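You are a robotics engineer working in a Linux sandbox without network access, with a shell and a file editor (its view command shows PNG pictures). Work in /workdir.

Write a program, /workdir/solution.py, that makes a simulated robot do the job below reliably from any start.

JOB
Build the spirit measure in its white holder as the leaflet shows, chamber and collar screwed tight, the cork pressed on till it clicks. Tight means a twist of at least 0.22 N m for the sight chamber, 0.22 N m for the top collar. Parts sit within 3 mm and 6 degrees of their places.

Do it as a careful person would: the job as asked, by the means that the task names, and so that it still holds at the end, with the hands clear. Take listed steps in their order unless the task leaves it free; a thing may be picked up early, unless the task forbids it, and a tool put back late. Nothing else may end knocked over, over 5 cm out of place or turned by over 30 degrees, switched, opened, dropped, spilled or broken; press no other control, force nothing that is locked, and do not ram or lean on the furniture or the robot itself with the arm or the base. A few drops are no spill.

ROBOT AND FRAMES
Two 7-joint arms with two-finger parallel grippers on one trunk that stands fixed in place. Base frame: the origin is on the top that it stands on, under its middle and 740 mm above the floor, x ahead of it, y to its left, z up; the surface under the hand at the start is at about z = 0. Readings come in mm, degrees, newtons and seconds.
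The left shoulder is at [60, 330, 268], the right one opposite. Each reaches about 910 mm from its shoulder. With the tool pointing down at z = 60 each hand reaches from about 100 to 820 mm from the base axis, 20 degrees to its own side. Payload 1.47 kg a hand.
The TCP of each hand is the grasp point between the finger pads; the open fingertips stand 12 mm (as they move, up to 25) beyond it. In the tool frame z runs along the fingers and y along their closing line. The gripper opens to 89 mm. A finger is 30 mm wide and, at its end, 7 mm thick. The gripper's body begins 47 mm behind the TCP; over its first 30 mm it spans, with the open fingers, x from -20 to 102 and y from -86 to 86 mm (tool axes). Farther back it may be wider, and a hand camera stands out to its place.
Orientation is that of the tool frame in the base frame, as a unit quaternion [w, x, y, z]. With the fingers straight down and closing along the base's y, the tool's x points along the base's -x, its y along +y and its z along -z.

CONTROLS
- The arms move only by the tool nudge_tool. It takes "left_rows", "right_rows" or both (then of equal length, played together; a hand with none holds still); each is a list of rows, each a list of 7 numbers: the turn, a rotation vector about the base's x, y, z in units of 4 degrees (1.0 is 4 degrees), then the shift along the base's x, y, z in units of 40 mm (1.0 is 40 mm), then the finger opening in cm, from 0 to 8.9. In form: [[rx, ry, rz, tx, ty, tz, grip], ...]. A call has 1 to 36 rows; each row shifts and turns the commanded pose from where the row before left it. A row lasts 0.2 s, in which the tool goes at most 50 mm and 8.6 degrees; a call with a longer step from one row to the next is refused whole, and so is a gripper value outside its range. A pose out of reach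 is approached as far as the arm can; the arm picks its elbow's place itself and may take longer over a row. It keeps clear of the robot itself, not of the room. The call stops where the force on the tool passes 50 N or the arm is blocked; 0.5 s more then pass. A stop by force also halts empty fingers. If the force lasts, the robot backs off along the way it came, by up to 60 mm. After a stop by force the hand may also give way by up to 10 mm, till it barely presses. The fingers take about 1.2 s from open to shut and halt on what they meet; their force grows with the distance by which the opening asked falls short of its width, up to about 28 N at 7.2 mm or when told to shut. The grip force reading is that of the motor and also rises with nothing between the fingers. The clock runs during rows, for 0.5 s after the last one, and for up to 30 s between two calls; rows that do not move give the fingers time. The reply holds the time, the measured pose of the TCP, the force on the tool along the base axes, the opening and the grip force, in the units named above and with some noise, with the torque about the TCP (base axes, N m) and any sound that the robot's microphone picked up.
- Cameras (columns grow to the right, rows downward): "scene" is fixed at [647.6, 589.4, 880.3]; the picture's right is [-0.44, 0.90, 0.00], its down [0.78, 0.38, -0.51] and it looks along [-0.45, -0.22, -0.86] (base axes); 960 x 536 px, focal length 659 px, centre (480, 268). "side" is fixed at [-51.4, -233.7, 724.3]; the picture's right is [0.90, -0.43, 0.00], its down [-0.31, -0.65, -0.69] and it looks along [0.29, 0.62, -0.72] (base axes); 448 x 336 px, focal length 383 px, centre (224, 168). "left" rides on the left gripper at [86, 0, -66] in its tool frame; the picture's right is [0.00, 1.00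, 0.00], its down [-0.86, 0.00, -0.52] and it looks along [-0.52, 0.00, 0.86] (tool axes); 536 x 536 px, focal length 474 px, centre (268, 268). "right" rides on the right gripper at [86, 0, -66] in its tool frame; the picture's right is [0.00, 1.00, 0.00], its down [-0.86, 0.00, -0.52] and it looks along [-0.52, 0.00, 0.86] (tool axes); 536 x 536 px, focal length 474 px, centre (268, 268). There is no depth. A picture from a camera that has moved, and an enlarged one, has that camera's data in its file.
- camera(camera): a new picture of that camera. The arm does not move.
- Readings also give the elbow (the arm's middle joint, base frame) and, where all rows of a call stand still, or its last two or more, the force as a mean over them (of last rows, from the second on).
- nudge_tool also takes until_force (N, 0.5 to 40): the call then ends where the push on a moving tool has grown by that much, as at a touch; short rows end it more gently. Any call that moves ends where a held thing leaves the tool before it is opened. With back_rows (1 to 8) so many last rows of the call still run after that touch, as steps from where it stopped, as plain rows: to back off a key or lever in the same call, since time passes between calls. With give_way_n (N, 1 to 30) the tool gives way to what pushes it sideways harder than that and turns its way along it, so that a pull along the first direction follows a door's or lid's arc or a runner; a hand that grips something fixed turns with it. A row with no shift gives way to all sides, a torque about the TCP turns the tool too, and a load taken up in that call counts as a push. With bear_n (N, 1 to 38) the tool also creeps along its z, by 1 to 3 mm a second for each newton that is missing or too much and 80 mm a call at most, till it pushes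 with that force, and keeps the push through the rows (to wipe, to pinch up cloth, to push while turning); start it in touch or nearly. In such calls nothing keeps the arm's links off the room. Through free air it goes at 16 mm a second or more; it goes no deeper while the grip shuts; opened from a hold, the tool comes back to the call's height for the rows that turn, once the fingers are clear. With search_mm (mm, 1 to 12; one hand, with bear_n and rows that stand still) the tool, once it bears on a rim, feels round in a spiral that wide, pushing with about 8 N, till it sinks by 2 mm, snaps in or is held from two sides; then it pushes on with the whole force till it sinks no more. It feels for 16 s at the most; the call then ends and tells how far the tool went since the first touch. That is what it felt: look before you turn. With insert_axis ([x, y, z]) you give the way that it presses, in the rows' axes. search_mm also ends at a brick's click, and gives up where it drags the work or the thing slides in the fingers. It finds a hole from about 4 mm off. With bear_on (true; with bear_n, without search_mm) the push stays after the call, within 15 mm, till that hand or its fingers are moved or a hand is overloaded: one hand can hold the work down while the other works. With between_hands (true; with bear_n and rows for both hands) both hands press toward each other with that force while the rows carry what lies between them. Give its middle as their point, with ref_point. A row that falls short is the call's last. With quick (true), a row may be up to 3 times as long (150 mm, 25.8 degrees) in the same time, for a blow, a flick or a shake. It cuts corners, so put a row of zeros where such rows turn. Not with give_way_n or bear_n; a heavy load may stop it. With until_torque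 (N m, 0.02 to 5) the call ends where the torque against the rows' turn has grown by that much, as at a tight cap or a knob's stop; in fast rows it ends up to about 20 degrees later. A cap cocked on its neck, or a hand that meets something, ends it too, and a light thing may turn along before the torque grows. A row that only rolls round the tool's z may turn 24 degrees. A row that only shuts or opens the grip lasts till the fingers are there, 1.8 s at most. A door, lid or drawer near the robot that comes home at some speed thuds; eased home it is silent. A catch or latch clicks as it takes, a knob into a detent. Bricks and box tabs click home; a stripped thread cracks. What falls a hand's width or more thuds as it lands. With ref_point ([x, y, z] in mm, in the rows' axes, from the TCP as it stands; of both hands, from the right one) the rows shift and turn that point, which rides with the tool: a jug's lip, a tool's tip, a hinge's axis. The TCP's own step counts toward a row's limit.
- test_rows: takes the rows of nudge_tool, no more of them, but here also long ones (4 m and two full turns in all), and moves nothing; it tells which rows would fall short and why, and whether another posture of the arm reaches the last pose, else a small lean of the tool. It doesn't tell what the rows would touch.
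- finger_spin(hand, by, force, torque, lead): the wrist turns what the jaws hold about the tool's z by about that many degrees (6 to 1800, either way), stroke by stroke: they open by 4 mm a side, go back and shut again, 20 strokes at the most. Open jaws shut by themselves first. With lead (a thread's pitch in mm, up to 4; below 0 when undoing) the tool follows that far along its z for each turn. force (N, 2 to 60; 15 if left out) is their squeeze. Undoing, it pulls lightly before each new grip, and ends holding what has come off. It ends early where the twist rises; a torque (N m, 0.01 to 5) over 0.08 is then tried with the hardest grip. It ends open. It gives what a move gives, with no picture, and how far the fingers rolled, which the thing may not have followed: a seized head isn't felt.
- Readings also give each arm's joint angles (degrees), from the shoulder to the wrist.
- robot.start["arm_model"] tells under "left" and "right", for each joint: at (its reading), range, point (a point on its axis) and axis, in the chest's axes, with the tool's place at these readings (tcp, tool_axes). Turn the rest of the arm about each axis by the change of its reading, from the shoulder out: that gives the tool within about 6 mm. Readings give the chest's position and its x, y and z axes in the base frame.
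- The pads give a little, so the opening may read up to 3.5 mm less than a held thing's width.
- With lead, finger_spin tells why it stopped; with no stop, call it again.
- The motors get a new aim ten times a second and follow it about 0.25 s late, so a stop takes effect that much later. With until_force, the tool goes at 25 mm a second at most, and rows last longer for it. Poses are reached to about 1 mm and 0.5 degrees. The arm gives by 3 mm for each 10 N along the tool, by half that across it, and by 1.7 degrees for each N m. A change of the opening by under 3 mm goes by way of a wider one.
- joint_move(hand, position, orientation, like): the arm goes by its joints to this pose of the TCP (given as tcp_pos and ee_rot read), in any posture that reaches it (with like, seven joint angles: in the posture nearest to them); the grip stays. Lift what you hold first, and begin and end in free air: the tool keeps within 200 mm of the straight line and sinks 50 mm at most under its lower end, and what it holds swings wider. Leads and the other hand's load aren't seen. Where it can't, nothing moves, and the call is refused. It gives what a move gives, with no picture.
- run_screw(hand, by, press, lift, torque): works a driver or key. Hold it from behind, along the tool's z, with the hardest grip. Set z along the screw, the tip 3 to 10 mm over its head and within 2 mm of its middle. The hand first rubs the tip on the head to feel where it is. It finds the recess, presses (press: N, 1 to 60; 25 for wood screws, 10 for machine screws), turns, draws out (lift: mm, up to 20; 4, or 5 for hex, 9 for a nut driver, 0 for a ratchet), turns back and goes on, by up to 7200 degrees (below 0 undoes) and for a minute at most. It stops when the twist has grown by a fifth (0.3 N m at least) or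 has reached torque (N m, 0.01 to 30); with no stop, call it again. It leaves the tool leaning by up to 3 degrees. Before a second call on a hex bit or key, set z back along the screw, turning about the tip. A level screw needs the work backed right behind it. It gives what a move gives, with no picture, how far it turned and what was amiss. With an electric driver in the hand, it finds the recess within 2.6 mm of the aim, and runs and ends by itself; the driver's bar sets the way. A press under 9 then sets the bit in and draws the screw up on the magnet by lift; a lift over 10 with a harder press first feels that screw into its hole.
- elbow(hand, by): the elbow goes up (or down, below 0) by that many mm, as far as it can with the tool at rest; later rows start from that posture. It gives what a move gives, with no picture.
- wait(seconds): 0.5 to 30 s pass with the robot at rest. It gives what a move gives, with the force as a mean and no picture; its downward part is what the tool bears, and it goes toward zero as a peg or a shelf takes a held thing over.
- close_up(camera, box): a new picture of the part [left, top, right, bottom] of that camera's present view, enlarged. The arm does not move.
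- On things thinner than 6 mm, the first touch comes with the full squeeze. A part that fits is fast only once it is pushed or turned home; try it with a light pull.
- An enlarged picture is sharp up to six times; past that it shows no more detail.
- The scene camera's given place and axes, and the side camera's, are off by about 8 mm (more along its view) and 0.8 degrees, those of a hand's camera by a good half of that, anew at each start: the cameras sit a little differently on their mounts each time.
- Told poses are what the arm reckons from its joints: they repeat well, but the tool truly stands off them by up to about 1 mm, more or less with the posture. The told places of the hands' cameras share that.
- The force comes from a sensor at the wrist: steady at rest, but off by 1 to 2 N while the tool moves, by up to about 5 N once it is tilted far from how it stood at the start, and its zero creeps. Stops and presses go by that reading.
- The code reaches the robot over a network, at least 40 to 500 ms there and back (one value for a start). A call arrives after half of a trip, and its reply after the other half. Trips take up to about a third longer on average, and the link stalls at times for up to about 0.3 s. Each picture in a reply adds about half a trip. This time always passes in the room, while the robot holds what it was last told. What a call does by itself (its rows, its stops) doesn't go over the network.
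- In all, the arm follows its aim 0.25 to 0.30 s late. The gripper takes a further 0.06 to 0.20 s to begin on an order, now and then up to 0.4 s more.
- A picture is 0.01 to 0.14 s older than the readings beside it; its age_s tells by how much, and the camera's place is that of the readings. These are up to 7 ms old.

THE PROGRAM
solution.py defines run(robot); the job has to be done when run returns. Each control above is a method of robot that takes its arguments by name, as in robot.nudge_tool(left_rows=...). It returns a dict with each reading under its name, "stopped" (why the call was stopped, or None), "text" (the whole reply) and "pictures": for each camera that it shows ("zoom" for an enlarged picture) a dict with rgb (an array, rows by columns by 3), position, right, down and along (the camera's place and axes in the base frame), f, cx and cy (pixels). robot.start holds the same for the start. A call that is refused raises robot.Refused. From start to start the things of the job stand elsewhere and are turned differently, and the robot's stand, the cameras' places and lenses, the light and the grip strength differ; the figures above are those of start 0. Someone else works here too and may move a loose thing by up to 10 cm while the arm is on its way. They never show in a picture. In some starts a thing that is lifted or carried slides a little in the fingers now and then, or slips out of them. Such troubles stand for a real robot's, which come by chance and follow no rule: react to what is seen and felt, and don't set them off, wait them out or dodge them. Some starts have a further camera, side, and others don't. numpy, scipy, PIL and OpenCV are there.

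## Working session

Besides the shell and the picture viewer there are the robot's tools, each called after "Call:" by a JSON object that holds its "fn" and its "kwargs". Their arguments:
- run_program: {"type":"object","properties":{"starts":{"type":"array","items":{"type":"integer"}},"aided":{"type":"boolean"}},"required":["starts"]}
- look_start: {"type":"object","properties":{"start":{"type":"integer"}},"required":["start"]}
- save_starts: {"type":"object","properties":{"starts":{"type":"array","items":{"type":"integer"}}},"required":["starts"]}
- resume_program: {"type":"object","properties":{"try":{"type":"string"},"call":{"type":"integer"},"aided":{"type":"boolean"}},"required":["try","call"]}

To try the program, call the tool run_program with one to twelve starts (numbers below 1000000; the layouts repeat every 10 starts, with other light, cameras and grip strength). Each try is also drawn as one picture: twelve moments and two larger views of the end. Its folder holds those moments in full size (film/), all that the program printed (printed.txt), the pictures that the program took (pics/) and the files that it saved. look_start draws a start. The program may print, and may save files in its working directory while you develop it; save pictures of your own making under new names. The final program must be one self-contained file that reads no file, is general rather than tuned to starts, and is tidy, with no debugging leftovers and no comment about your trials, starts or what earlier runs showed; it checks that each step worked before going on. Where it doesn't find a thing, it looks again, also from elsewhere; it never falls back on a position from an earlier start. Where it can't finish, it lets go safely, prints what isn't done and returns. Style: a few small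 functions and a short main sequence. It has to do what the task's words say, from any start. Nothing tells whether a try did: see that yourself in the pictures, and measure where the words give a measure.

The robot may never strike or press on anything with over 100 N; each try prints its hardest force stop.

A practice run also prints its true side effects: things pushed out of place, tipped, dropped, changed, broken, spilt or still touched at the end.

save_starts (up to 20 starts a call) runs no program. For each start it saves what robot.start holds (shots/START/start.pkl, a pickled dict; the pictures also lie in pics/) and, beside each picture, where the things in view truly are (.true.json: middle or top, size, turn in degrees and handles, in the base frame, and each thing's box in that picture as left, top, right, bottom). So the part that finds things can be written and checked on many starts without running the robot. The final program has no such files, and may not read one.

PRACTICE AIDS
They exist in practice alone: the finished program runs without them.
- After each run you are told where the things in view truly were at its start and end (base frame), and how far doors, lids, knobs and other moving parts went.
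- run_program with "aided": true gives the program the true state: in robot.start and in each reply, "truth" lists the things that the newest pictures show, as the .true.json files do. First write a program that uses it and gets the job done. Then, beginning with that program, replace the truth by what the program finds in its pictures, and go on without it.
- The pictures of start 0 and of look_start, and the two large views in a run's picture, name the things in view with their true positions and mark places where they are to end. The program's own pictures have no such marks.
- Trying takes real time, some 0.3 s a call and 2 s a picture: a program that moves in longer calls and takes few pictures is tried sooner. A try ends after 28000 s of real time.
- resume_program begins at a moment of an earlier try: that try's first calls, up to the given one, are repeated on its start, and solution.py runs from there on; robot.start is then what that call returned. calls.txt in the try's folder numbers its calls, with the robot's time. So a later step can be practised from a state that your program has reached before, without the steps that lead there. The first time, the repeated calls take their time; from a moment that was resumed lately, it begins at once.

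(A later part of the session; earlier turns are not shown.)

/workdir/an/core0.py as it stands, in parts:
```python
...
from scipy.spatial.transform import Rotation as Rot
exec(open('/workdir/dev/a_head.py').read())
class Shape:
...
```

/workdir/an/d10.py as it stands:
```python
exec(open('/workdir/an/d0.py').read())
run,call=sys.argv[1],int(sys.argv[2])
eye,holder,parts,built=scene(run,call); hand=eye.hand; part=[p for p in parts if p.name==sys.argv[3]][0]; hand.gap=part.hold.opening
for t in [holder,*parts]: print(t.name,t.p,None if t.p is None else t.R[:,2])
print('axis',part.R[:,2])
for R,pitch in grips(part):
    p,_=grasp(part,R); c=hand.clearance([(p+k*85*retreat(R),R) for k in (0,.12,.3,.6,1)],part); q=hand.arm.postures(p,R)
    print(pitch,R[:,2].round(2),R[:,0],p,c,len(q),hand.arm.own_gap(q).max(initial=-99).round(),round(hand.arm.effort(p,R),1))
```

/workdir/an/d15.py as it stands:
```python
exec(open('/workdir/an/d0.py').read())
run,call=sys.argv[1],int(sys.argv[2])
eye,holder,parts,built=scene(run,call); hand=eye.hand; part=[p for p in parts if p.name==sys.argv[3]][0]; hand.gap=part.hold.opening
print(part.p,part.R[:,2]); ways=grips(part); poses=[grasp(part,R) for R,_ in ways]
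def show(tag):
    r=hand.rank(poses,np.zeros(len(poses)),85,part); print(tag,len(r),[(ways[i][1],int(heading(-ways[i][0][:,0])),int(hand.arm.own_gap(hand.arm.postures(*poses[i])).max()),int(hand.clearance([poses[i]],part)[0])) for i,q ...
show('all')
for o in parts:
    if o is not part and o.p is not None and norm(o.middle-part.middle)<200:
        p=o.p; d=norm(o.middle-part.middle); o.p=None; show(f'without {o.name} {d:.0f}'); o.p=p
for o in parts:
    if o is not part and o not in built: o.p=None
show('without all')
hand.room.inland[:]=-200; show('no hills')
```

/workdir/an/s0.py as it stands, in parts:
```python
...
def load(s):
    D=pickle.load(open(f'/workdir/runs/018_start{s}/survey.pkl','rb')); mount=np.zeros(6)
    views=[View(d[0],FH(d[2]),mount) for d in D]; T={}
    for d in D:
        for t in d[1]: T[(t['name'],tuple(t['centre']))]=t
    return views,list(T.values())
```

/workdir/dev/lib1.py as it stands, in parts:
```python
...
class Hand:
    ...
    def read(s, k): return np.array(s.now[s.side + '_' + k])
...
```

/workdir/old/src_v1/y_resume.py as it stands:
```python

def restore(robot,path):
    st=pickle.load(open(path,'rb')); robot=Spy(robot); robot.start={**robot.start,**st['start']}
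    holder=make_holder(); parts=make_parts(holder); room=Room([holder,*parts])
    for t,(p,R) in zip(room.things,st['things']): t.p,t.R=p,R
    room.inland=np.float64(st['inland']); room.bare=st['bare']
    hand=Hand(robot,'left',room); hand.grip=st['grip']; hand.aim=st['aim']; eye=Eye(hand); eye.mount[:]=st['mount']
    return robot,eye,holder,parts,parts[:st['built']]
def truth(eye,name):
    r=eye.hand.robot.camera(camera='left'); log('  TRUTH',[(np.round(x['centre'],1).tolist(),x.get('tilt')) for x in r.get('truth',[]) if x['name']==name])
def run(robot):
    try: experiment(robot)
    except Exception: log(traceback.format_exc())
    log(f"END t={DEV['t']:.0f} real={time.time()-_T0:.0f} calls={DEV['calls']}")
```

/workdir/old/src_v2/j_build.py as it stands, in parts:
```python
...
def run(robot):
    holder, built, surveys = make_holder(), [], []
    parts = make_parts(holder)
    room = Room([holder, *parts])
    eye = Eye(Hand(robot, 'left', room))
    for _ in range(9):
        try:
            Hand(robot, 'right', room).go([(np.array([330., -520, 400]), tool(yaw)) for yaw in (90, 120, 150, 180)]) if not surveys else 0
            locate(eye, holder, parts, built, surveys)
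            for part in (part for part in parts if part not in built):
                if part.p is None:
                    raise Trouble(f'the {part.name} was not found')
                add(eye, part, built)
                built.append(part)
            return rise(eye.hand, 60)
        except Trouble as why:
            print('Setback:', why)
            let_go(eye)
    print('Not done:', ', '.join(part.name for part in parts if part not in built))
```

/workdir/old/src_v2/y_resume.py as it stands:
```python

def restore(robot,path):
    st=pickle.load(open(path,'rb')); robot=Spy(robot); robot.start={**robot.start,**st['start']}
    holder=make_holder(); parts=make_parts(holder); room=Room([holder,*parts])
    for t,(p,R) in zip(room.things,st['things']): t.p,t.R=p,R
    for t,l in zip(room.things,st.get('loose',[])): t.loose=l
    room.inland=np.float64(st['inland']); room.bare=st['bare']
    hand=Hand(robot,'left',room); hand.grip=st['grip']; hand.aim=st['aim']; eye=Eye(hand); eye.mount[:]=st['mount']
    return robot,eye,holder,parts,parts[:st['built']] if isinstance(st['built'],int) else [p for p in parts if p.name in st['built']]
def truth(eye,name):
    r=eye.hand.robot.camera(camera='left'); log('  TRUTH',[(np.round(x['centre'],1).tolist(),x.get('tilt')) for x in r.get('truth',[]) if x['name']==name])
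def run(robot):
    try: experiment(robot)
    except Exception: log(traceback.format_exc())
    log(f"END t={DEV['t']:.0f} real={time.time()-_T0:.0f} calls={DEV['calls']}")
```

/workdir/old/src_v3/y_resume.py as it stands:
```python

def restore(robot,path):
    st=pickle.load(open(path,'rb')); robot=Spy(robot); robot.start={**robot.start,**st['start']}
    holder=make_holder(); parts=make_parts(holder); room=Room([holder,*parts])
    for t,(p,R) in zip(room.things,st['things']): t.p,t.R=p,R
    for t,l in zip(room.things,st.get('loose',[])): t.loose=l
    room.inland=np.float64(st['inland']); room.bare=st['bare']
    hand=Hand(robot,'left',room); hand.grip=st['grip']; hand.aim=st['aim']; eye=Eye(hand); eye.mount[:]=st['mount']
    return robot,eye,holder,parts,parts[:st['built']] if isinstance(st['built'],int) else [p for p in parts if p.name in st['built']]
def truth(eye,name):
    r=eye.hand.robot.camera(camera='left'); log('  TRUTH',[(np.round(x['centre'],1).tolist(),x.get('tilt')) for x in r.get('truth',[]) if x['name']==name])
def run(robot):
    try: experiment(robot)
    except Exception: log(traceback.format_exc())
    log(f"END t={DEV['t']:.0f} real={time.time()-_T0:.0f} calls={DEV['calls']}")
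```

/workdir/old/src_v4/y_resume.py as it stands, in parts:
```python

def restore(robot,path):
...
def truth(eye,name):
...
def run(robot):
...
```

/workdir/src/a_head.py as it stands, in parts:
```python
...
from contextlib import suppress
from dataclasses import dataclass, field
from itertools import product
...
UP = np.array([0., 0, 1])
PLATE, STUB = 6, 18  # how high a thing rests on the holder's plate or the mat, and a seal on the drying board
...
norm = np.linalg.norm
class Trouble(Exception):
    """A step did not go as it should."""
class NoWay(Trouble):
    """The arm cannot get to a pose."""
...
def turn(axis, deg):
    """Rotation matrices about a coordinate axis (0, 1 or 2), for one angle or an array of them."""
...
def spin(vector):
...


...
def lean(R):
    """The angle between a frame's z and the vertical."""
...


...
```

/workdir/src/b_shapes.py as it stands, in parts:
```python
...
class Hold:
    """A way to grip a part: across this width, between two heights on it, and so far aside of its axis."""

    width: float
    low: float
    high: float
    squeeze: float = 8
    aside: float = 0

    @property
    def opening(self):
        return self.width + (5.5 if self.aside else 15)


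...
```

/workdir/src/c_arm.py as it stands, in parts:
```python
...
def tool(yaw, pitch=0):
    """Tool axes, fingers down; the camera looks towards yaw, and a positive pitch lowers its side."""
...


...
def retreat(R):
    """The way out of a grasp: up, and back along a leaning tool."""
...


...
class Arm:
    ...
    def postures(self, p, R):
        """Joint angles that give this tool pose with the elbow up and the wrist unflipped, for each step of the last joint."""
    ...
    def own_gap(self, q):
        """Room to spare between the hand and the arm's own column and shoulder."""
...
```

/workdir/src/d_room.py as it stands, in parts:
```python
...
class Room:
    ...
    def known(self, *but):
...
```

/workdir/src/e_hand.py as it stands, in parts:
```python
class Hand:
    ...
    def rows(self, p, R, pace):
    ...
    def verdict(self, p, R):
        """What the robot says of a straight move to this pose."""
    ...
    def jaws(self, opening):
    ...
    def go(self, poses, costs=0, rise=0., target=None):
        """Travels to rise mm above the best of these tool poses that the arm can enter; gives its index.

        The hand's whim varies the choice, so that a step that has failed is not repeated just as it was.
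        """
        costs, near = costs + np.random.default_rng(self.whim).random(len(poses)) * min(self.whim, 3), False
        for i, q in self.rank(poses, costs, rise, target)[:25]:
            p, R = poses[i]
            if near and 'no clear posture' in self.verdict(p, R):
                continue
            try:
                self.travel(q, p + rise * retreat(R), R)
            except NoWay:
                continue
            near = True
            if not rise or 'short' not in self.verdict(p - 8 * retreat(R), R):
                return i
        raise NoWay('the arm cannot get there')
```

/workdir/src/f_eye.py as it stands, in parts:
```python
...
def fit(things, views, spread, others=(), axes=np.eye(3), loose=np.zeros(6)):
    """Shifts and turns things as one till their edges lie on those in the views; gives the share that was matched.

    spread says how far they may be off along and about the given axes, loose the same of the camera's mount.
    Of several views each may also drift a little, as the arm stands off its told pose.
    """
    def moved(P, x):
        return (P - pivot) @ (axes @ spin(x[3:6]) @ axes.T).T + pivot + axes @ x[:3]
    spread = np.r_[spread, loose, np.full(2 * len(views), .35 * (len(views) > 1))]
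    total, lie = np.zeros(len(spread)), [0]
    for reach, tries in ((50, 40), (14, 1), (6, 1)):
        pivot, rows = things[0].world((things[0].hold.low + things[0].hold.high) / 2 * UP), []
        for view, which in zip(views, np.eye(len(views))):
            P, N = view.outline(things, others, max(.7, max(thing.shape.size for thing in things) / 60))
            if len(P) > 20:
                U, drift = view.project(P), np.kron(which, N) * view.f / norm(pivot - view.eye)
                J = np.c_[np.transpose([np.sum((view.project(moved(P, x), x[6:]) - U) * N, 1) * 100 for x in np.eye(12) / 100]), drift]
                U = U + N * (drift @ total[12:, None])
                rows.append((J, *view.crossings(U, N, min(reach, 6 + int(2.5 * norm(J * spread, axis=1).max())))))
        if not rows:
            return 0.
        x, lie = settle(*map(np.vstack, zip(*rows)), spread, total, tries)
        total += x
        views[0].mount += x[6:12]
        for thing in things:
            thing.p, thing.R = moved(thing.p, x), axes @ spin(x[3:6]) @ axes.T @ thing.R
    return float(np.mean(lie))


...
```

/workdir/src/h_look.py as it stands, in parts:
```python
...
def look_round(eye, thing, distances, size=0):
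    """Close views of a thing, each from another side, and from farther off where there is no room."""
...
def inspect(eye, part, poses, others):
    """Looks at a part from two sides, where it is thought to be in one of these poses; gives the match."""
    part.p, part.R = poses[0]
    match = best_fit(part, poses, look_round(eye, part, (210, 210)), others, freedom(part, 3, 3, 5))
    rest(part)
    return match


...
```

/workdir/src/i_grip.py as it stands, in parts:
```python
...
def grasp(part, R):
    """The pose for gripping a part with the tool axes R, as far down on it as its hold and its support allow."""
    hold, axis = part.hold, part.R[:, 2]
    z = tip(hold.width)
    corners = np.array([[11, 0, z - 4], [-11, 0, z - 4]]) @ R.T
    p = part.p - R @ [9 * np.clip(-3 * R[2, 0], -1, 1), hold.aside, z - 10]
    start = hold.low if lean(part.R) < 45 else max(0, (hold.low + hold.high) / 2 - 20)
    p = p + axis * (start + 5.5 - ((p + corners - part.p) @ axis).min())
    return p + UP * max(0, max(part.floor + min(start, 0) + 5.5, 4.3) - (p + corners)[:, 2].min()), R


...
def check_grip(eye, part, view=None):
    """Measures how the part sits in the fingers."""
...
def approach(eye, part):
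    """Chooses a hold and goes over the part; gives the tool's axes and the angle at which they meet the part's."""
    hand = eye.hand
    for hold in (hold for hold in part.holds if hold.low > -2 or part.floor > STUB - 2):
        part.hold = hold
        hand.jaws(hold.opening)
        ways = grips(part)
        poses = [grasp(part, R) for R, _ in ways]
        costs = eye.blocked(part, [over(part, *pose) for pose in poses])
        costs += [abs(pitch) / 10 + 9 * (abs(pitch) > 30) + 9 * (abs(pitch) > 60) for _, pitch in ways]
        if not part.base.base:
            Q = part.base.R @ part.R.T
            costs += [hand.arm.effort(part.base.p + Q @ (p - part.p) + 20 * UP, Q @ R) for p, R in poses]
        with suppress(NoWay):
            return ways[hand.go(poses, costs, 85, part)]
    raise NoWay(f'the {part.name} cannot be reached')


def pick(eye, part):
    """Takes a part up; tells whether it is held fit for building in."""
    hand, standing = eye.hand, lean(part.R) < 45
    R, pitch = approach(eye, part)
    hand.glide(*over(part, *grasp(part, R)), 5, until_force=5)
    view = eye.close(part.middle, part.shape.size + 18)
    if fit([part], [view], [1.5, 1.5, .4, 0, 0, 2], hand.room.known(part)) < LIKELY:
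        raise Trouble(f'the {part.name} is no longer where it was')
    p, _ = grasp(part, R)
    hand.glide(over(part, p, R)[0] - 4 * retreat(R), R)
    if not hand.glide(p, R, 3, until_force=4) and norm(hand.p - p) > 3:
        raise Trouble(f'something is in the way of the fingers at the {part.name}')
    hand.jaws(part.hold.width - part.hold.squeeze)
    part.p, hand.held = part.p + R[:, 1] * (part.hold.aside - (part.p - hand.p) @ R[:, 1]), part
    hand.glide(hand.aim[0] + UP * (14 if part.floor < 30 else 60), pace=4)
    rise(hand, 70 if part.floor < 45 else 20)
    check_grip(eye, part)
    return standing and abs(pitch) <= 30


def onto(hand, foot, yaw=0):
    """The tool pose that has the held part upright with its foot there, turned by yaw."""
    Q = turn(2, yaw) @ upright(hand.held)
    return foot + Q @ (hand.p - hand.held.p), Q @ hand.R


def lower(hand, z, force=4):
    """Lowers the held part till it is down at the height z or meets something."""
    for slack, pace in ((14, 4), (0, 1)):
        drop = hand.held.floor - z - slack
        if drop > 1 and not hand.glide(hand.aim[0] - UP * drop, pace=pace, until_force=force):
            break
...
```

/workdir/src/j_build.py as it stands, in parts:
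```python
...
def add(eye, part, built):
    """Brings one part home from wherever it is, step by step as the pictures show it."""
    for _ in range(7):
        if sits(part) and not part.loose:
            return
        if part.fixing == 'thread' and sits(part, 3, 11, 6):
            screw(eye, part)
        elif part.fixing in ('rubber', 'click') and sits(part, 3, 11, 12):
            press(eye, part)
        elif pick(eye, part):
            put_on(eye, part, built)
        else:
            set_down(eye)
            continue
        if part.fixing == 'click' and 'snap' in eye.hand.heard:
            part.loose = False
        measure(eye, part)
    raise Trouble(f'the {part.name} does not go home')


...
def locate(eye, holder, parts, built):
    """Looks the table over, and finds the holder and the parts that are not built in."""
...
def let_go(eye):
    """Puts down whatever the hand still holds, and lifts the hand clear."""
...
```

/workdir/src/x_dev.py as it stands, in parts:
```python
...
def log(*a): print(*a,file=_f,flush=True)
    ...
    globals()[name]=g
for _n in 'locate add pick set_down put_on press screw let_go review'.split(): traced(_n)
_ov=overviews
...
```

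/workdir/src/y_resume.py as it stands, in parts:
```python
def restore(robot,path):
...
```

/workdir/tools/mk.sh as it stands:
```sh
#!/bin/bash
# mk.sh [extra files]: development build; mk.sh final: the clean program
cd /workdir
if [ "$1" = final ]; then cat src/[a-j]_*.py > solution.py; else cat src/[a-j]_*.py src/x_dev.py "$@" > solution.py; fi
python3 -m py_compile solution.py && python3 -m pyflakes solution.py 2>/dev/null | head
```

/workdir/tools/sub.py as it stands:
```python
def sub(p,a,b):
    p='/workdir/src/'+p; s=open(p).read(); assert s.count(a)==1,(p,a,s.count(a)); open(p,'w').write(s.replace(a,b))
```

```bash
cd /workdir; OMP_NUM_THREADS=1 python3 an/d15.py 038_start118 170 spring;  OMP_NUM_THREADS=1 python3 an/d15.py 038_start30 156 'valve body'; grep -a test_rows runs/038_start118/log.txt | cut -c1-20 | wc -l;  OMP_NUM_THREADS=1 python3 an/d10.py 038_start30 156 'valve body' | tail -n +11 | cut -c1-150
```

```text
[145.72 380.37   0.  ] [-0. -0.  1.]
all 15 [(44, -105, 18, 7), (44, -135, 19, 6), (44, -120, 18, 6), (44, -150, 19, 3), (30, -135, 15, 6), (30, 180, 15, 8)]
without valve body 175 15 [(44, -105, 18, 7), (44, -135, 19, 6), (44, -120, 18, 6), (44, -150, 19, 3), (30, -135, 15, 6), (30, 180, 15, 8)]
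without plunger 111 19 [(44, -90, 17, 9), (44, -105, 18, 7), (44, -135, 19, 6), (44, -120, 18, 6), (44, -150, 19, 3), (30, -135, 15, 6)]
without sight chamber 121 23 [(44, 150, 17, 11), (44, -105, 18, 7), (44, -135, 19, 6), (44, -120, 18, 6), (44, 165, 18, 4), (44, -150, 19, 3)]
without top collar 49 17 [(44, 180, 18, 15), (44, -150, 19, 9), (44, -105, 18, 8), (44, -135, 19, 6), (44, -120, 18, 6), (30, -165, 15, 11)]
without all 29 [(44, 180, 18, 15), (44, 165, 18, 18), (44, -150, 19, 9), (44, -105, 18, 9), (44, 150, 17, 15), (44, -90, 17, 9)]
no hills 29 [(44, -135, 19, 20), (44, -120, 18, 20), (44, 180, 18, 19), (44, -105, 18, 20), (44, 165, 18, 20), (44, -90, 17, 20)]
[259.14 309.63  14.49] [-0.43 -0.89  0.14]
all 0 []
without sight chamber 40 10 [(116, -115, 58, 11), (-116, 64, 58, 11), (44, -115, 48, 18), (-44, 64, 48, 18), (30, -115, 57, 21), (103, -115, 20, 11)]
without size ring 167 0 []
without cork 78 0 []
without all 10 [(116, -115, 58, 11), (-116, 64, 58, 11), (44, -115, 48, 18), (-44, 64, 48, 18), (30, -115, 57, 21), (103, -115, 20, 11)]
no hills 10 [(116, -115, 58, 15), (-116, 64, 58, 20), (44, -115, 48, 23), (-44, 64, 48, 23), (30, -115, 57, 23), (-130, 64, 78, 20)]
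164
axis [-0.43 -0.89  0.14]
20 [ 0.38  0.79 -0.47] [0.21 0.43 0.88] [234.61 259.07  36.29] [-4.54 -3.33  2.96 20.67 39.99] 8 59.0 1.1
30 [ 0.34  0.71 -0.62] [0.27 0.56 0.79] [234.63 259.1   37.97] [-3.93 -3.59  2.2  17.66 47.43] 1 57.0 2.3
44 [ 0.27  0.55 -0.79] [0.35 0.71 0.61] [235.11 260.1   39.37] [-4.5  -4.4   0.75 12.78 43.7 ] 17 48.0 1.3
75 [ 0.05  0.11 -0.99] [0.43 0.89 0.12] [237.84 265.73  36.79] [-4.56 -4.27 -3.88 -0.43 30.75] 2 -2.0 9.9
90 [-0.06 -0.13 -0.99] [ 0.43  0.89 -0.14] [239.98 270.13  35.76] [-12.29 -13.07  -5.    -4.12  26.34] 9 -4.0 10.1
103 [-0.16 -0.33 -0.93] [ 0.41  0.84 -0.36] [242.22 274.75  36.67] [-9.   -8.32 -7.61 -4.41 24.79] 28 20.0 2.6
116 [-0.25 -0.51 -0.83] [ 0.36  0.74 -0.56] [244.54 279.53  36.72] [-10.71 -13.3   -7.41  -3.76  23.67] 15 58.0 0.4
130 [-0.33 -0.67 -0.67] [ 0.29  0.6  -0.75] [247.   284.59  35.78] [-12.53  -7.98  -7.66  -3.79  23.98] 4 78.0 0.4
-20 [ 0.38  0.79 -0.47] [-0.21 -0.43 -0.88] [234.61 259.07  36.29] [-22.45 -13.69  -0.56  20.67  39.99] 14 59.0 0.4
-30 [ 0.34  0.71 -0.62] [-0.27 -0.56 -0.79] [234.63 259.1   37.97] [-3.93 -3.59  2.2  17.66 47.43] 1 57.0 0.4
-44 [ 0.27  0.55 -0.79] [-0.35 -0.71 -0.61] [235.11 260.1   39.37] [-4.5  -4.4   0.75 12.78 43.7 ] 17 48.0 1.2
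-58 [ 0.18  0.36 -0.92] [-0.4  -0.82 -0.4 ] [236.11 262.17  39.6 ] [-4.04 -4.4  -2.93  7.02 38.9 ] 16 19.0 3.9
-75 [ 0.05  0.11 -0.99] [-0.43 -0.89 -0.12] [237.84 265.73  36.79] [-4.56 -4.27 -3.88 -0.43 30.75] 2 -2.0 9.9
-90 [-0.06 -0.13 -0.99] [-0.43 -0.89  0.14] [239.98 270.13  35.76] [-12.29 -13.07  -5.    -4.12  26.34] 9 -4.0 10.1
-103 [-0.16 -0.33 -0.93] [-0.41 -0.84  0.36] [242.22 274.75  36.67] [-9.   -8.32 -7.61 -4.41 24.79] 28 20.0 2.6
-116 [-0.25 -0.51 -0.83] [-0.36 -0.74  0.56] [244.54 279.53  36.72] [-10.71 -13.3   -7.41  -3.76  23.67] 15 58.0 0.5
-130 [-0.33 -0.67 -0.67] [-0.29 -0.6   0.75] [247.   284.59  35.78] [-12.53  -7.98  -7.66  -3.79  23.98] 4 78.0 1.9
```

```bash
cd /workdir; cat > /tmp/ed.py <<'E'
exec(open('/workdir/tools/sub.py').read())
sub('f_eye.py',"""axes @ spin(x[3:6]) @ axes.T @ thing.R
    return""","""spin(axes @ x[3:6]) @ thing.R
    return""")
sub('f_eye.py',"""(P - pivot) @ (axes @ spin(x[3:6]) @ axes.T).T + pivot""","""(P - pivot) @ spin(axes @ x[3:6]).T + pivot""")
E
python3 /tmp/ed.py; cat > ex/e6.py <<'E'
def experiment(robot):
    robot,eye,holder,parts,built=restore(robot,'/workdir/runs/038_start118/state_170.pkl')
    hand=eye.hand; hand.jaws(30); S=hand.arm.shoulder*[1,1,0]; out=[]
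    def at(r,z,b=30): return S+turn(2,b)[:,0]*r+z*UP
    def code(p,R):
        t=robot._r.test_rows(**hand.rows(p,R,25))['text']; c='.' if 'short' not in t else 'a' if 'another posture' in t else 'X'
        out.append((p,R,hand.grip,hand.q,t)); return c
    for pitch in (20,30,44,52,-44,-58,-75):
        for dy in (0,30,-30,60,-60):
            R=tool(210+dy,pitch) if pitch>0 else tool(30+dy,pitch)
            try: hand.go([(at(r,200),R) for r in (160,190,230)],np.array([0,3,6.]))
            except Trouble as e: log('RES',pitch,dy,e); continue
            rs=range(70,135,5); s=''.join(code(at(r,44),R) for r in rs)
            mine=[int(hand.arm.own_gap(hand.arm.postures(at(r,44),R)).max(initial=-99)) for r in rs]
            log('RES',pitch,dy,s,mine)
    hand.go([(at(160,200),tool(210,44))])
    for g in (10,60,89):
        hand.jaws(g); log('RES gap',g,''.join(code(at(r,44),tool(210,44)) for r in rs))
    hand.jaws(30)
    for z in (20,30,60,80,110): log('RES z',z,''.join(code(at(r,z),tool(210,44)) for r in rs))
    pickle.dump(out,open('tests.pkl','wb'))
E
tools/mk.sh src/y_resume.py ex/e6.py
```

```text
(no output)
```

Call:
{"fn": "resume_program", "kwargs": {"try": "038_start118", "call": 170, "aided": true}}

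```text
start 118: the program ran to its end; ended at 775 s after 614 calls; force stops 0; side effects: none; picture: runs/039_start118/film.png
truly, at the start (base frame, mm): valve body middle [115.0, 614.0, 30.0], turned 0.0 degrees; valve spring middle [96.0, 419.0, 13.0], turned 78.0 degrees; plunger middle [141.0, 491.0, 25.0], turned -172.0 degrees; chamber seal middle [225.0, 653.0, 21.0], turned 8.0 degrees; chamber seal middle [236.0, 574.0, 21.0], turned 8.0 degrees; size ring middle [437.0, 436.0, 6.0], turned 60.0 degrees; sight chamber middle [248.0, 317.0, 34.0], turned -178.0 degrees; top collar middle [181.0, 345.0, 27.0], turned 107.0 degrees; bottle cork middle [395.0, 325.0, 13.0], turned -6.0 degrees; shaker leaflet middle [559.0, -130.0, 133.0], turned -90.0 degrees; shaker mat middle [255.0, 85.0, 3.0], turned -90.0 degrees; small shaker middle [250.0, -103.0, 68.0], turned -90.0 degrees; measure leaflet middle [592.0, 353.0, 133.0], turned -89.0 degrees; linen organiser middle [152.0, 960.0, 18.0], turned -180.0 degrees; drying board middle [270.0, 619.0, 16.0], turned -82.0 degrees; neck seal middle [335.0, -252.0, 9.0], turned 0.0 degrees
truly, at the end (base frame, mm): valve body middle [312.0, 450.0, 36.0], turned -90.0 degrees; valve spring middle [146.0, 381.0, 13.0], turned 78.0 degrees; plunger middle [141.0, 491.0, 25.0], turned -172.0 degrees; chamber seal middle [225.0, 653.0, 21.0], turned 8.0 degrees; chamber seal middle [236.0, 574.0, 21.0], turned 8.0 degrees; size ring middle [437.0, 436.0, 6.0], turned 60.0 degrees; sight chamber middle [248.0, 317.0, 34.0], turned -178.0 degrees; top collar middle [181.0, 345.0, 27.0], turned 107.0 degrees; bottle cork middle [395.0, 325.0, 13.0], turned -6.0 degrees; drying board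 middle [270.0, 619.0, 16.0], turned -82.0 degrees; shaker mat middle [255.0, 85.0, 3.0], turned -90.0 degrees; grip block middle [335.0, -330.0, 61.0], turned -90.0 degrees; mixing ball middle [335.0, -408.0, 26.0], turned 0.0 degrees; measure leaflet middle [592.0, 353.0, 133.0], turned -89.0 degrees; shaker tray middle [285.0, -330.0, 7.0], turned -90.0 degrees
```

```bash
cd /workdir; grep -aE "^RES|Trace|Error" runs/039_start118/log.txt | cut -c1-150; python3 - <<'E'
import pickle
o=pickle.load(open('/workdir/runs/039_start118/tests.pkl','rb'))
for i in (130,134,136,137): print(o[i][0],o[i][4][:700]); print()
E
```

```text
RES 20 0 XXXXXXX...... [-99, -99, -99, -99, -99, -99, -5, 0, 2, 6, 11, 16, 20]
RES 20 30 XXXXXXXX..... [-99, -99, -99, -99, -99, -99, -99, -42, -31, -2, 1, 6, 10]
RES 20 -30 XXXXXXXXX.... [-99, -99, -99, -99, -99, -99, -99, -5, 0, 4, 9, 13, 16]
RES 20 60 XXXXXXXXX.... [-99, -99, -99, -99, -99, -99, -99, -99, -99, -99, -99, -40, -29]
RES 20 -60 XXXXXXXXXXXX. [-99, -99, -99, -99, -99, -99, -99, -99, -99, -99, -99, -2, 0]
RES 30 0 XXXXXXXX..... [-14, -8, -3, 1, 6, 11, 16, 21, 26, 31, 36, 41, 46]
RES 30 30 XXXXXXXXX.... [-30, -9, -4, 0, 5, 10, 15, 20, 25, 30, 35, 39, 43]
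RES 30 -30 XXXXXXXXX.... [-13, -8, -3, 1, 6, 11, 16, 21, 26, 31, 36, 41, 46]
RES 30 60 XXXXXXXXX.... [-99, -99, -99, -39, -27, -14, -4, -1, 3, 7, 11, 15, 19]
RES 30 -60 XXXXXXXXXX... [-99, -99, -99, -5, -1, 2, 6, 9, 14, 18, 22, 26, 31]
RES 44 0 XXXXXXXX..... [-13, -8, -3, 1, 6, 11, 16, 21, 26, 31, 36, 41, 46]
RES 44 30 XXXXXXXXXX... [-14, -9, -4, 0, 5, 10, 15, 20, 25, 30, 35, 40, 45]
RES 44 -30 XXXXXXXXXX... [-13, -8, -3, 1, 6, 11, 16, 21, 26, 31, 36, 41, 46]
RES 44 60 XXXXXXXXX.... [-14, -9, -4, 0, 5, 10, 15, 20, 24, 28, 32, 37, 41]
RES 44 -60 XXXXXXXXX.... [-13, -8, -3, 1, 6, 11, 16, 20, 24, 28, 32, 37, 41]
RES 52 0 XXXXXXXXX.... [-13, -99, -99, 1, 6, 11, 16, 21, 26, 31, 36, 41, 46]
RES 52 30 XXXXXXXXXX... [-14, -9, -4, 0, 5, 10, 15, 20, 25, 30, 35, 40, 45]
RES 52 -30 XXXXXXXXXX... [-13, -8, -3, 1, 6, 11, 16, 21, 26, 31, 36, 41, 46]
RES 52 60 XXXXXXXXXX... [-14, -9, -4, 0, 5, 10, 15, 20, 25, 30, 35, 40, 45]
RES 52 -60 XXXXXXXXX.... [-13, -8, -3, 1, 6, 11, 16, 21, 26, 31, 36, 41, 46]
RES -44 0 XXXXXXXX..... [-36, -31, -26, -21, -16, -11, -6, -99, -99, -99, -99, -99, -99]
RES -44 30 XXXXXXXXXX... [-33, -28, -23, -18, -13, -8, -3, 1, 6, 11, 16, 21, 26]
RES -44 -30 XXXXXXXXXX... [-33, -28, -23, -18, -13, -8, -3, 1, 6, 11, 16, 21, 26]
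RES -44 60 XXXXXXXXX.... [-26, -21, -16, -11, -6, -1, 2, 7, 12, 17, 22, 27, 32]
RES -44 -60 XXXXXXXXX.... [-26, -21, -16, -11, -6, -1, 3, 8, 12, 17, 22, 27, 32]
RES -58 0 the arm cannot get there
RES -58 30 XXXXXXXXXX... [-14, -9, -4, 0, 5, 10, 15, 20, 25, 30, 35, 40, 45]
RES -58 -30 XXXXXXXXXX... [-13, -8, -3, 1, 6, 11, 16, 21, 26, 31, 36, 41, 46]
RES -58 60 XXXXXXXXX.... [-99, -99, -4, 0, 5, 10, 15, 20, 25, 30, 35, 40, 45]
RES -58 -60 XXXXXXXXX.... [-99, -99, -4, 0, 5, 10, 15, 20, 25, 30, 35, 40, 45]
RES -75 0 XXXXXXXX..... [-13, -8, -3, 1, 6, 11, 16, 21, 26, 31, 36, 41, 46]
RES -75 30 XXXXXXXXXX... [-13, -8, -3, 1, 6, 11, 16, 21, 26, 31, 36, 41, 46]
RES -75 -30 XXXXXXXXXX... [-13, -8, -3, 1, 6, 11, 16, 21, 26, 31, 36, 41, 46]
RES -75 60 XXXXXXXXXX... [-14, -9, -4, 0, 5, 10, 15, 20, 25, 30, 35, 40, 45]
RES -75 -60 XXXXXXXXXX... [-13, -8, -3, 1, 6, 11, 16, 21, 26, 31, 36, 41, 46]
RES gap 10 XXXXXXXXX....
RES gap 60 XXXXXXX......
RES gap 89 XXXXX........
RES z 20 XXXXXaa......
RES z 30 XXXXXXXa.....
RES z 60 XXXXXXXX.....
RES z 80 XXXXXXXX.....
RES z 110 XXXXXX.......
[120.42177826 364.9         44.        ] left hand would fall short: row 6, 7, 8 (row 6: the arm would meet the robot's body; short by 22.0 mm and 0.0 degrees; no clear posture reaches the last pose from here)

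[137.74228634 374.9         44.        ] left hand would fall short: row 6, 7 (row 6: the arm would meet the robot's body; short by 24.0 mm and 0.0 degrees; no clear posture reaches the last pose from here)

[146.40254038 379.9         44.        ] left hand would fall short: row 6, 7 (row 6: the arm would meet the robot's body; short by 6.0 mm and 0.0 degrees; no clear posture reaches the last pose from here)

[150.7326674 382.4        44.       ] left hand would fall short: row 7 (row 7: the arm would meet the robot's body; short by 16.0 mm and 0.0 degrees; no clear posture reaches the last pose from here; it does with the tool turned by [8.0, -13.0, 0.0] degrees about the base axes)
```

```bash
cd /workdir; cat > ex/e7.py <<'E'
def experiment(robot):
    robot,eye,holder,parts,built=restore(robot,'/workdir/runs/038_start118/state_170.pkl')
    hand=eye.hand; hand.jaws(30); S=hand.arm.shoulder*[1,1,0]; out=[]
    def at(r,z,b): return S+turn(2,b)[:,0]*r+z*UP
    def ok(p,R,g):
        hand.grip=g; t=robot._r.test_rows(**hand.rows(p,R,25))['text']; hand.grip=30; out.append((p,R,g,hand.q,t)); return 'short' not in t or 'another posture' in t
    def limit(z,b,R,g):
        lo,hi=60,140
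        for _ in range(5):
            m=(lo+hi)/2
            if ok(at(m,z,b),R,g): hi=m
            else: lo=m
        return hi
    for b in range(105,-106,-15):
        R=tool(b+180,30)
        try: hand.go([(at(r,200,b),R) for r in (150,190,230)],np.array([0,3,6.]))
        except Trouble as e: log('RES',b,e); continue
        log('RES',b,[limit(44,b,R,g) for g in (30,55,89)],[limit(z,b,R,30) for z in (25,70,120)],[limit(44,b,tool(b+180,p),30) for p in (20,44)])
    pickle.dump(out,open('tests.pkl','wb'))
E
tools/mk.sh src/y_resume.py ex/e7.py
```

```text
(no output)
```

Call:
{"fn": "resume_program", "kwargs": {"try": "038_start118", "call": 170, "aided": false}}

```text
start 118: the program ran to its end; ended at 611 s after 534 calls; force stops 0; side effects: none; picture: runs/040_start118/film.png
truly, at the start (base frame, mm): valve body middle [115.0, 614.0, 30.0], turned 0.0 degrees; valve spring middle [96.0, 419.0, 13.0], turned 78.0 degrees; plunger middle [141.0, 491.0, 25.0], turned -172.0 degrees; chamber seal middle [225.0, 653.0, 21.0], turned 8.0 degrees; chamber seal middle [236.0, 574.0, 21.0], turned 8.0 degrees; size ring middle [437.0, 436.0, 6.0], turned 60.0 degrees; sight chamber middle [248.0, 317.0, 34.0], turned -178.0 degrees; top collar middle [181.0, 345.0, 27.0], turned 107.0 degrees; bottle cork middle [395.0, 325.0, 13.0], turned -6.0 degrees; shaker leaflet middle [559.0, -130.0, 133.0], turned -90.0 degrees; shaker mat middle [255.0, 85.0, 3.0], turned -90.0 degrees; small shaker middle [250.0, -103.0, 68.0], turned -90.0 degrees; measure leaflet middle [592.0, 353.0, 133.0], turned -89.0 degrees; linen organiser middle [152.0, 960.0, 18.0], turned -180.0 degrees; drying board middle [270.0, 619.0, 16.0], turned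 -82.0 degrees; neck seal middle [335.0, -252.0, 9.0], turned 0.0 degrees
truly, at the end (base frame, mm): valve body middle [312.0, 450.0, 36.0], turned -90.0 degrees; valve spring middle [146.0, 381.0, 13.0], turned 78.0 degrees; plunger middle [141.0, 491.0, 25.0], turned -172.0 degrees; chamber seal middle [225.0, 653.0, 21.0], turned 8.0 degrees; chamber seal middle [236.0, 574.0, 21.0], turned 8.0 degrees; size ring middle [437.0, 436.0, 6.0], turned 60.0 degrees; sight chamber middle [248.0, 317.0, 34.0], turned -178.0 degrees; top collar middle [181.0, 345.0, 27.0], turned 107.0 degrees; bottle cork middle [395.0, 325.0, 13.0], turned -6.0 degrees; shaker mat middle [255.0, 85.0, 3.0], turned -90.0 degrees; small shaker middle [250.0, -103.0, 68.0], turned -90.0 degrees; grip block middle [335.0, -330.0, 61.0], turned -90.0 degrees; mixing ball middle [335.0, -408.0, 26.0], turned 0.0 degrees; shaker tray middle [285.0, -330.0, 7.0], turned -90.0 degrees
```

```bash
cd /workdir; grep -aE "^RES|Trace|Error" runs/040_start118/log.txt | cut -c1-150
```

```text
RES 105 [97.5, 97.5, 97.5] [85.0, 97.5, 87.5] [92.5, 100.0]
RES 90 [92.5, 92.5, 92.5] [82.5, 95.0, 90.0] [90.0, 97.5]
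RES 75 [97.5, 97.5, 97.5] [85.0, 97.5, 95.0] [92.5, 100.0]
RES 60 [100.0, 100.0, 100.0] [90.0, 102.5, 97.5] [97.5, 105.0]
RES 45 [105.0, 105.0, 105.0] [92.5, 105.0, 97.5] [100.0, 107.5]
RES 30 [107.5, 107.5, 107.5] [95.0, 107.5, 97.5] [102.5, 110.0]
RES 15 [107.5, 107.5, 107.5] [97.5, 110.0, 97.5] [105.0, 112.5]
RES 0 [107.5, 107.5, 107.5] [97.5, 110.0, 97.5] [105.0, 112.5]
RES -15 [107.5, 107.5, 107.5] [97.5, 107.5, 97.5] [105.0, 112.5]
RES -30 [107.5, 107.5, 107.5] [95.0, 107.5, 95.0] [102.5, 110.0]
RES -45 [105.0, 105.0, 105.0] [92.5, 105.0, 92.5] [100.0, 107.5]
RES -60 [100.0, 100.0, 100.0] [90.0, 102.5, 90.0] [97.5, 105.0]
RES -75 [95.0, 95.0, 95.0] [85.0, 97.5, 87.5] [92.5, 100.0]
RES -90 the arm cannot get there
RES -105 the arm cannot get there
```

```bash
cd /workdir; cat > /tmp/ed.py <<'E'
exec(open('/workdir/tools/sub.py').read())
sub('a_head.py',"import dataclass, field","import dataclass, field, replace")
sub('b_shapes.py','''    """A way to grip a part: across this width, between two heights on it, and so far aside of its axis."""
''','''    """A way to grip a part: across this width, between two heights on it, and so far aside of its axis.

    A leaning tool has the part near its fingers' lower edge or, to reach farther, near their upper edge (-1).
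    """
''')
sub('b_shapes.py',"""    aside: float = 0
""","""    aside: float = 0
    edge: int = 1
""")
sub('i_grip.py',"[9 * np.clip(-3 * R[2, 0], -1, 1), hold.aside, z - 10]","[9 * hold.edge * np.clip(-3 * R[2, 0], -1, 1), hold.aside, z - 10]")
sub('i_grip.py','''    """Chooses a hold and goes over the part; gives the tool's axes and the angle at which they meet the part's."""
    hand = eye.hand
    for hold in (hold for hold in part.holds if hold.low > -2 or part.floor > STUB - 2):
''','''    """Chooses a hold and goes over the part; gives the tool's axes and their angle to the part's, if there is a way."""
    hand, holds = eye.hand, [hold for hold in part.holds if hold.low > -2 or part.floor > STUB - 2]
    if part.shape.height > 20 and lean(part.R) < 45:
        holds.append(replace(holds[0], low=max(0, holds[0].low - 15), edge=-1))
    for hold in holds:
''')
sub('i_grip.py',"""            return ways[hand.go(poses, costs, 85, part)]
    raise NoWay(f'the {part.name} cannot be reached')
""","""            return ways[hand.go(poses, costs, 85, part)]
""")
sub('i_grip.py','''def pick(eye, part):
    """Takes a part up; tells whether it is held fit for building in."""
    hand, standing = eye.hand, lean(part.R) < 45
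    R, pitch = approach(eye, part)
''','''def pick(eye, part, R):
    """Takes a last look at a part from over it, and grips and lifts it with the tool axes R."""
    hand = eye.hand
''')
sub('i_grip.py','''    check_grip(eye, part)
    return standing and abs(pitch) <= 30
''','''    check_grip(eye, part)


def take(eye, part, built):
    """Takes a part up or, if it is hemmed in, its nearest loose neighbour; tells whether it is held fit for building in."""
    def distance(thing):
        return norm(thing.middle - part.middle)
    for thing in sorted(eye.hand.room.known(*built), key=distance):
        way = thing.base and distance(thing) < 130 and approach(eye, thing)
        if way:
            ready = thing is part and lean(part.R) < 45 and abs(way[1]) <= 30 and part.hold.edge > 0
            pick(eye, thing, way[0])
            return ready
    raise Trouble(f'the {part.name} cannot be reached')
''')
sub('j_build.py',"elif pick(eye, part):","elif take(eye, part, built):")
sub('j_build.py',"""    for _ in range(7):
        if sits""","""    for _ in range(9):
        if sits""")
sub('e_hand.py',"self.verdict(p - 8 * retreat(R), R)","self.verdict(p + 6 * R[:, 2], R)")
sub('h_look.py',"look_round(eye, part, (210, 210))","look_round(eye, part, (300, 300))")
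E
python3 /tmp/ed.py; tools/mk.sh; grep -aE "sight chamber" runs/038_start120/log.txt | grep -aE "SEARCH|FIT inspect" | sed -E 's/\[[0-9.,]{20,}\]//' | cut -c1-170
```

```text
  SEARCH sight chamber [(0.39, 222, 296, 0), (0.19, 280, 390, 0), (0.18, 306, 304, 0), (0.18, 304, 404, 0)]
  FIT inspect[0.07,0.09,0.09] sight chamber v19 m=0.09 p=[210.9 306.7  68.3] d=[-11.1  10.7  68.3] lean=170.3 yaw=-180 ERR=[-30.7 103.9   0.8] tilt=0
  FIT inspect sight chamber v21 m=0.12 p=[279.9 385.1   4.7] d=[-0.1 -4.9 -1.3] lean=3.3 yaw=-0 ERR=[ 35.7 186.9   4.6] tilt=0
  FIT inspect sight chamber v23 m=0.13 p=[322.8 355.2  29.4] d=[16.8 51.2 23.4] lean=92.3 yaw=72 ERR=[ 65.6 124.1  -6. ] tilt=0
  FIT inspect sight chamber v25 m=0.13 p=[302.8 402.5   6.3] d=[-1.2 -1.5  0.3] lean=2.0 yaw=-0 ERR=[ 57.7 204.3   6.3] tilt=0
  FIT inspect sight chamber v27 m=0.15 p=[280.  297.   24.6] d=[ 18.7 -25.   -0.6] lean=90.1 yaw=-110 ERR=[ 39.2 131.6  -9.5] tilt=0
  FIT inspect sight chamber v29 m=0.14 p=[325.5 339.1  27. ] d=[ -7.9 -67.2   1.8] lean=90.9 yaw=-102 ERR=[ 86.4 173.4  -7.6] tilt=0
  SEARCH sight chamber [(0.69, 246, 200, 0), (0.19, 280, 314, 0), (0.19, 306, 408, 0), (0.18, 224, -246, 90)]
  FIT inspect sight chamber v68 m=0.67 p=[245.4 199.7   0. ] d=[-0.6 -0.3  0. ] lean=0.2 yaw=0 ERR=[-0.5  0.5  0. ] tilt=0
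```

```bash
cd /workdir; sed -i "s/'locate add pick set_down/'locate add take pick set_down/" src/x_dev.py; cat > tools/mkres.sh <<'E'
#!/bin/bash
# mkres.sh run call nparts : resume build that adds the next nparts parts (with locate after a setback)
cat > /workdir/ex/res.py <<F
def experiment(robot):
    robot,eye,holder,parts,built=restore(robot,'/workdir/runs/$1/state_$2.pkl'); goal=len(built)+$3
    for k in range(${4:-3}):
        try:
            if k or ${5:-0}: eye.hand.whim=k; locate(eye,holder,parts,built)
            for part in (part for part in parts if part not in built):
                if part.p is None: raise Trouble(f'the {part.name} was not found')
                add(eye,part,built); built.append(part)
                if len(built)>=goal: return
        except Trouble as why:
            print('Setback:',why); let_go(eye)
F
/workdir/tools/mk.sh src/y_resume.py ex/res.py
E
chmod +x tools/mkres.sh; tools/mkres.sh 038_start118 170 1
```

```text
(no output)
```

Call:
{"fn": "resume_program", "kwargs": {"try": "038_start118", "call": 170, "aided": true}}

```text
start 118: the program ran to its end; ended at 470 s after 64 calls; force stops 0; side effects: none; picture: runs/041_start118/film.png
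truly, at the start (base frame, mm): valve body middle [115.0, 614.0, 30.0], turned 0.0 degrees; valve spring middle [96.0, 419.0, 13.0], turned 78.0 degrees; plunger middle [141.0, 491.0, 25.0], turned -172.0 degrees; chamber seal middle [225.0, 653.0, 21.0], turned 8.0 degrees; chamber seal middle [236.0, 574.0, 21.0], turned 8.0 degrees; size ring middle [437.0, 436.0, 6.0], turned 60.0 degrees; sight chamber middle [248.0, 317.0, 34.0], turned -178.0 degrees; top collar middle [181.0, 345.0, 27.0], turned 107.0 degrees; bottle cork middle [395.0, 325.0, 13.0], turned -6.0 degrees; shaker leaflet middle [559.0, -130.0, 133.0], turned -90.0 degrees; shaker mat middle [255.0, 85.0, 3.0], turned -90.0 degrees; small shaker middle [250.0, -103.0, 68.0], turned -90.0 degrees; measure leaflet middle [592.0, 353.0, 133.0], turned -89.0 degrees; linen organiser middle [152.0, 960.0, 18.0], turned -180.0 degrees; drying board middle [270.0, 619.0, 16.0], turned -82.0 degrees; neck seal middle [335.0, -252.0, 9.0], turned 0.0 degrees
truly, at the end (base frame, mm): valve body middle [312.0, 450.0, 36.0], turned -90.0 degrees; valve spring middle [305.0, 450.0, 65.0], turned 83.0 degrees; plunger middle [141.0, 491.0, 25.0], turned -172.0 degrees; chamber seal middle [225.0, 653.0, 21.0], turned 8.0 degrees; chamber seal middle [236.0, 574.0, 21.0], turned 8.0 degrees; size ring middle [437.0, 436.0, 6.0], turned 60.0 degrees; sight chamber middle [248.0, 317.0, 34.0], turned -178.0 degrees; top collar middle [181.0, 345.0, 27.0], turned 107.0 degrees; bottle cork middle [395.0, 325.0, 13.0], turned -6.0 degrees; drying board middle [270.0, 619.0, 16.0], turned -82.0 degrees; measure leaflet middle [592.0, 353.0, 133.0], turned -89.0 degrees; grip block middle [335.0, -330.0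, 61.0], turned -90.0 degrees; shaker mat middle [255.0, 85.0, 3.0], turned -90.0 degrees; mixing ball middle [335.0, -408.0, 26.0], turned 0.0 degrees; divider middle [380.0, 795.0, 34.0], turned 180.0 degrees; divider rest middle [380.0, 795.0, 10.0], turned 180.0 degrees
```

```bash
cd /workdir; grep -av test_rows runs/041_start118/log.txt | sed -E 's/\[[0-9.,]{20,}\]//' | cut -c1-170 | head -60; tools/mkres.sh 038_start30 156 1
```

```text
ADD spring call 0 t=0 real=0
TAKE spring call 0 t=0 real=0
    #1 383s nudge  p=[143.6 441.6 111.8] lean=20 yaw=-90 gap=29.7 g=0.0 F=[1.  0.  0.3]    
    #2 385s joint  p=[161.  394.8 126.5] lean=30 yaw=-135 gap=29.7 g=0.0 F=[0.6 0.  0. ] q=[-41 -38   3 167   4  82   4]   
    #18 393s joint  p=[172.3 407.1 111.3] lean=30 yaw=-135 gap=29.7 g=0.0 F=[ 0.7 -0.3  0. ] q=[-42 -31   2 165   4  76   3]   
PICK spring call 19 t=393 real=13
    #20 397s nudge 5 p=[160.7 395.6  54.1] lean=30 yaw=-135 gap=29.7 g=0.0 F=[0.8 0.1 0.1]    
  FIT pick spring v1 m=0.54 p=[146.1 381.    0.6] d=[0.3 0.6 0.6] lean=0.0 yaw=104 ERR=[0.1 0.  0.6] tilt=0
    #22 399s nudge  p=[160.8 395.6  50.5] lean=30 yaw=-135 gap=29.7 g=0.0 F=[ 0.6  0.1 -0.2]    
    #23 401s nudge 4 p=[156.7 391.9  29.9] lean=30 yaw=-135 gap=29.7 g=0.1 F=[ 0.9  0.  -0.1]    
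    #24 403s nudge  p=[156.6 391.8  29.8] lean=30 yaw=-135 gap=14.7 g=10.7 F=[0.8 0.1 0. ]    
    #25 405s nudge  p=[156.4 391.4  43.4] lean=30 yaw=-135 gap=14.7 g=10.4 F=[ 0.7 -0.2 -0.3]    
    #26 406s nudge  p=[168.9 404.3 111.1] lean=30 yaw=-135 gap=14.7 g=10.7 F=[ 1.1  0.  -0.2]    
  FIT check_grip spring v2 m=0.52 p=[157.7 393.5  81.6] d=[0. 0. 0.] lean=0.5 yaw=106 ERR=[-0.2  0.6  0.6] tilt=0
SET_DOWN  call 27 t=406 real=25
    #28 409s joint  p=[160.6 510.4 122.9] lean=30 yaw=-103 gap=14.7 g=10.2 F=[ 0.7 -0.2  0.1] q=[-73 -17   8 152   5  74   8]   
    #29 412s joint  p=[ 92.7 614.3 116.8] lean=29 yaw=-75 gap=14.7 g=10.4 F=[0.7 0.1 0. ] q=[-102   -2   13  138    8   72   11]   
    #30 413s joint  p=[ 95.7 605.2  78. ] lean=29 yaw=-75 gap=14.7 g=10.4 F=[ 0.8 -0.1  0.3] q=[-101    2   12  142    8   65   11]   
  FIT check_grip spring v3 m=0.61 p=[ 99.6 590.3  48.7] d=[ 0.   0.1 -0. ] lean=0.4 yaw=159 ERR=[-0.5  0.3  0.7] tilt=1
    #33 417s nudge 3 p=[ 98.1 592.6  54.3] lean=29 yaw=-75 gap=14.7 g=9.7 F=[1.  0.  0.2]    
    #34 420s nudge 3 p=[ 98.1 592.9  33.1] lean=29 yaw=-75 gap=14.7 g=10.6 F=[0.6 0.  0.4]    
    #35 422s nudge 3 p=[ 98.4 592.7  30. ] lean=29 yaw=-75 gap=14.7 g=10.5 F=[0.8 0.1 0.4]  stopped in row 6 (left hand): the force on the tool changed by as much as was 
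    #36 423s nudge  p=[ 98.4 592.7  30. ] lean=29 yaw=-75 gap=29.7 g=0.2 F=[0.8 0.2 0.3]    
    #37 425s nudge  p=[ 93.3 611.2 103.2] lean=29 yaw=-75 gap=29.7 g=0.1 F=[1.  0.2 0.5]    
TAKE spring call 37 t=425 real=44
    #38 427s joint  p=[ 90.6 621.4 141.8] lean=29 yaw=-75 gap=29.7 g=0.1 F=[0.8 0.  0.1] q=[-99  -4   9 135   8  77  12]   
    #39 429s joint  p=[102.  577.8 125.9] lean=0 yaw=-90 gap=29.7 g=0.0 F=[ 0.8 -0.1  0.2] q=[-81 -38   1 167   0  50   9]   
PICK spring call 40 t=429 real=46
    #41 433s nudge 5 p=[101.9 578.3  54.5] lean=0 yaw=-90 gap=29.7 g=0.1 F=[ 0.7 -0.2  0. ]    
  FIT pick spring v4 m=0.60 p=[101.8 577.7   0.2] d=[-0.3 -0.2  0.2] lean=0.2 yaw=159 ERR=[-0.2 -0.3  0.2] tilt=0
    #43 435s nudge  p=[102.1 578.2  50.8] lean=0 yaw=-90 gap=29.7 g=0.1 F=[0.6 0.2 0.2]    
    #44 437s nudge 4 p=[101.9 577.8  42.3] lean=0 yaw=-90 gap=29.7 g=0.1 F=[0.5 0.  0.1]    
    #45 439s nudge  p=[101.9 577.7  42.3] lean=0 yaw=-90 gap=15.6 g=13.4 F=[0.6 0.  0.3]    
    #46 441s nudge  p=[102.3 578.3  56. ] lean=0 yaw=-90 gap=15.6 g=13.3 F=[ 0.6  0.  -0.2]    
    #47 443s nudge  p=[101.7 577.8 126.2] lean=0 yaw=-90 gap=15.6 g=13.2 F=[0.5 0.1 0. ]    
  FIT check_grip spring v5 m=0.64 p=[101.3 577.4  83.9] d=[ 0.  -0.1  0. ] lean=0.4 yaw=168 ERR=[-0.7 -0.6 -0.1] tilt=0
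PUT_ON spring call 48 t=443 real=55
    #49 445s joint  p=[216.7 539.7 132.9] lean=0 yaw=-120 gap=15.6 g=13.5 F=[ 0.5  0.1 -0.1] q=[-52 -36  -1 165  -1  51   8]   
    #50 447s joint  p=[304.7 448.9 138.5] lean=1 yaw=-150 gap=15.6 g=13.6 F=[ 0.4 -0.1  0.1] q=[-25 -33   0 162  -1  51   5]   
  FIT check_grip spring v6 m=0.65 p=[304.2 449.2  96.8] d=[ 0.  0. -0.] lean=0.5 yaw=104 ERR=[0.3 0.2 0.8] tilt=0
    #53 450s nudge 4 p=[304.9 448.9 115.6] lean=1 yaw=-150 gap=15.6 g=13.5 F=[ 0.7 -0.1  0.2]    
  FIT check_grip spring v7 m=0.62 p=[304.4 449.3  73.9] d=[ 0.1  0.1 -0. ] lean=0.3 yaw=95 ERR=[-0.6  0.3 -0.1] tilt=1
  FIT sight_base valve body v8 m=0.57 p=[304.7 449.6   6.3] d=[0.2 0.2 0.1] lean=0.2 yaw=-0 ERR=[-0.8 -0.4  0.2] tilt=0
    #55 452s nudge 4 p=[305.1 449.4 113. ] lean=1 yaw=-150 gap=15.6 g=13.3 F=[0.4 0.  0.4]    
    #56 454s nudge 4 p=[305.  449.8 105.4] lean=1 yaw=-150 gap=15.6 g=13.3 F=[ 0.4 -0.1  0.2]    
    #57 458s nudge 4 p=[305.  449.3  94.3] lean=1 yaw=-150 gap=15.6 g=14.0 F=[ 0.3 -0.3  0.6]  stopped in row 14 (left hand): the force on the tool changed by as much as 
  LOWER spring [-0.2 -0.1] [-0.4 -0.2] 0.0
    #58 459s nudge  p=[305.2 449.4  94.3] lean=1 yaw=-150 gap=29.9 g=0.0 F=[ 0.3 -0.2  0.5]    
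    #59 461s nudge  p=[305.  449.1 169.9] lean=0 yaw=-150 gap=29.9 g=0.0 F=[ 0.6 -0.1  0.1]    
  FIT measure spring v9 m=0.60 p=[304.3 449.   53.2] d=[-0.6 -0.7  1.2] lean=2.2 yaw=-176 ERR=[-0.4 -0.7  1.2] tilt=0
    #61 465s joint  p=[319.5 458.1 170.3] lean=0 yaw=-150 gap=29.9 g=0.0 F=[0.4 0.2 0.1] q=[-25 -33  -1 157  -1  56   5]   
    #63 469s joint  p=[304.9 432.5 170. ] lean=0 yaw=90 gap=29.9 g=0.0 F=[0.6 0.1 0.3] q=[ -22  -39    0  160    0   58 -112]   
  FIT seen_on_measure spring v10 m=0.62 p=[304.2 449.5  52. ] d=[-0.6 -0.1 -0. ] lean=0.6 yaw=108 ERR=[-0.6 -0.5 -0. ] tilt=0
END t=469 real=84 calls=64
```

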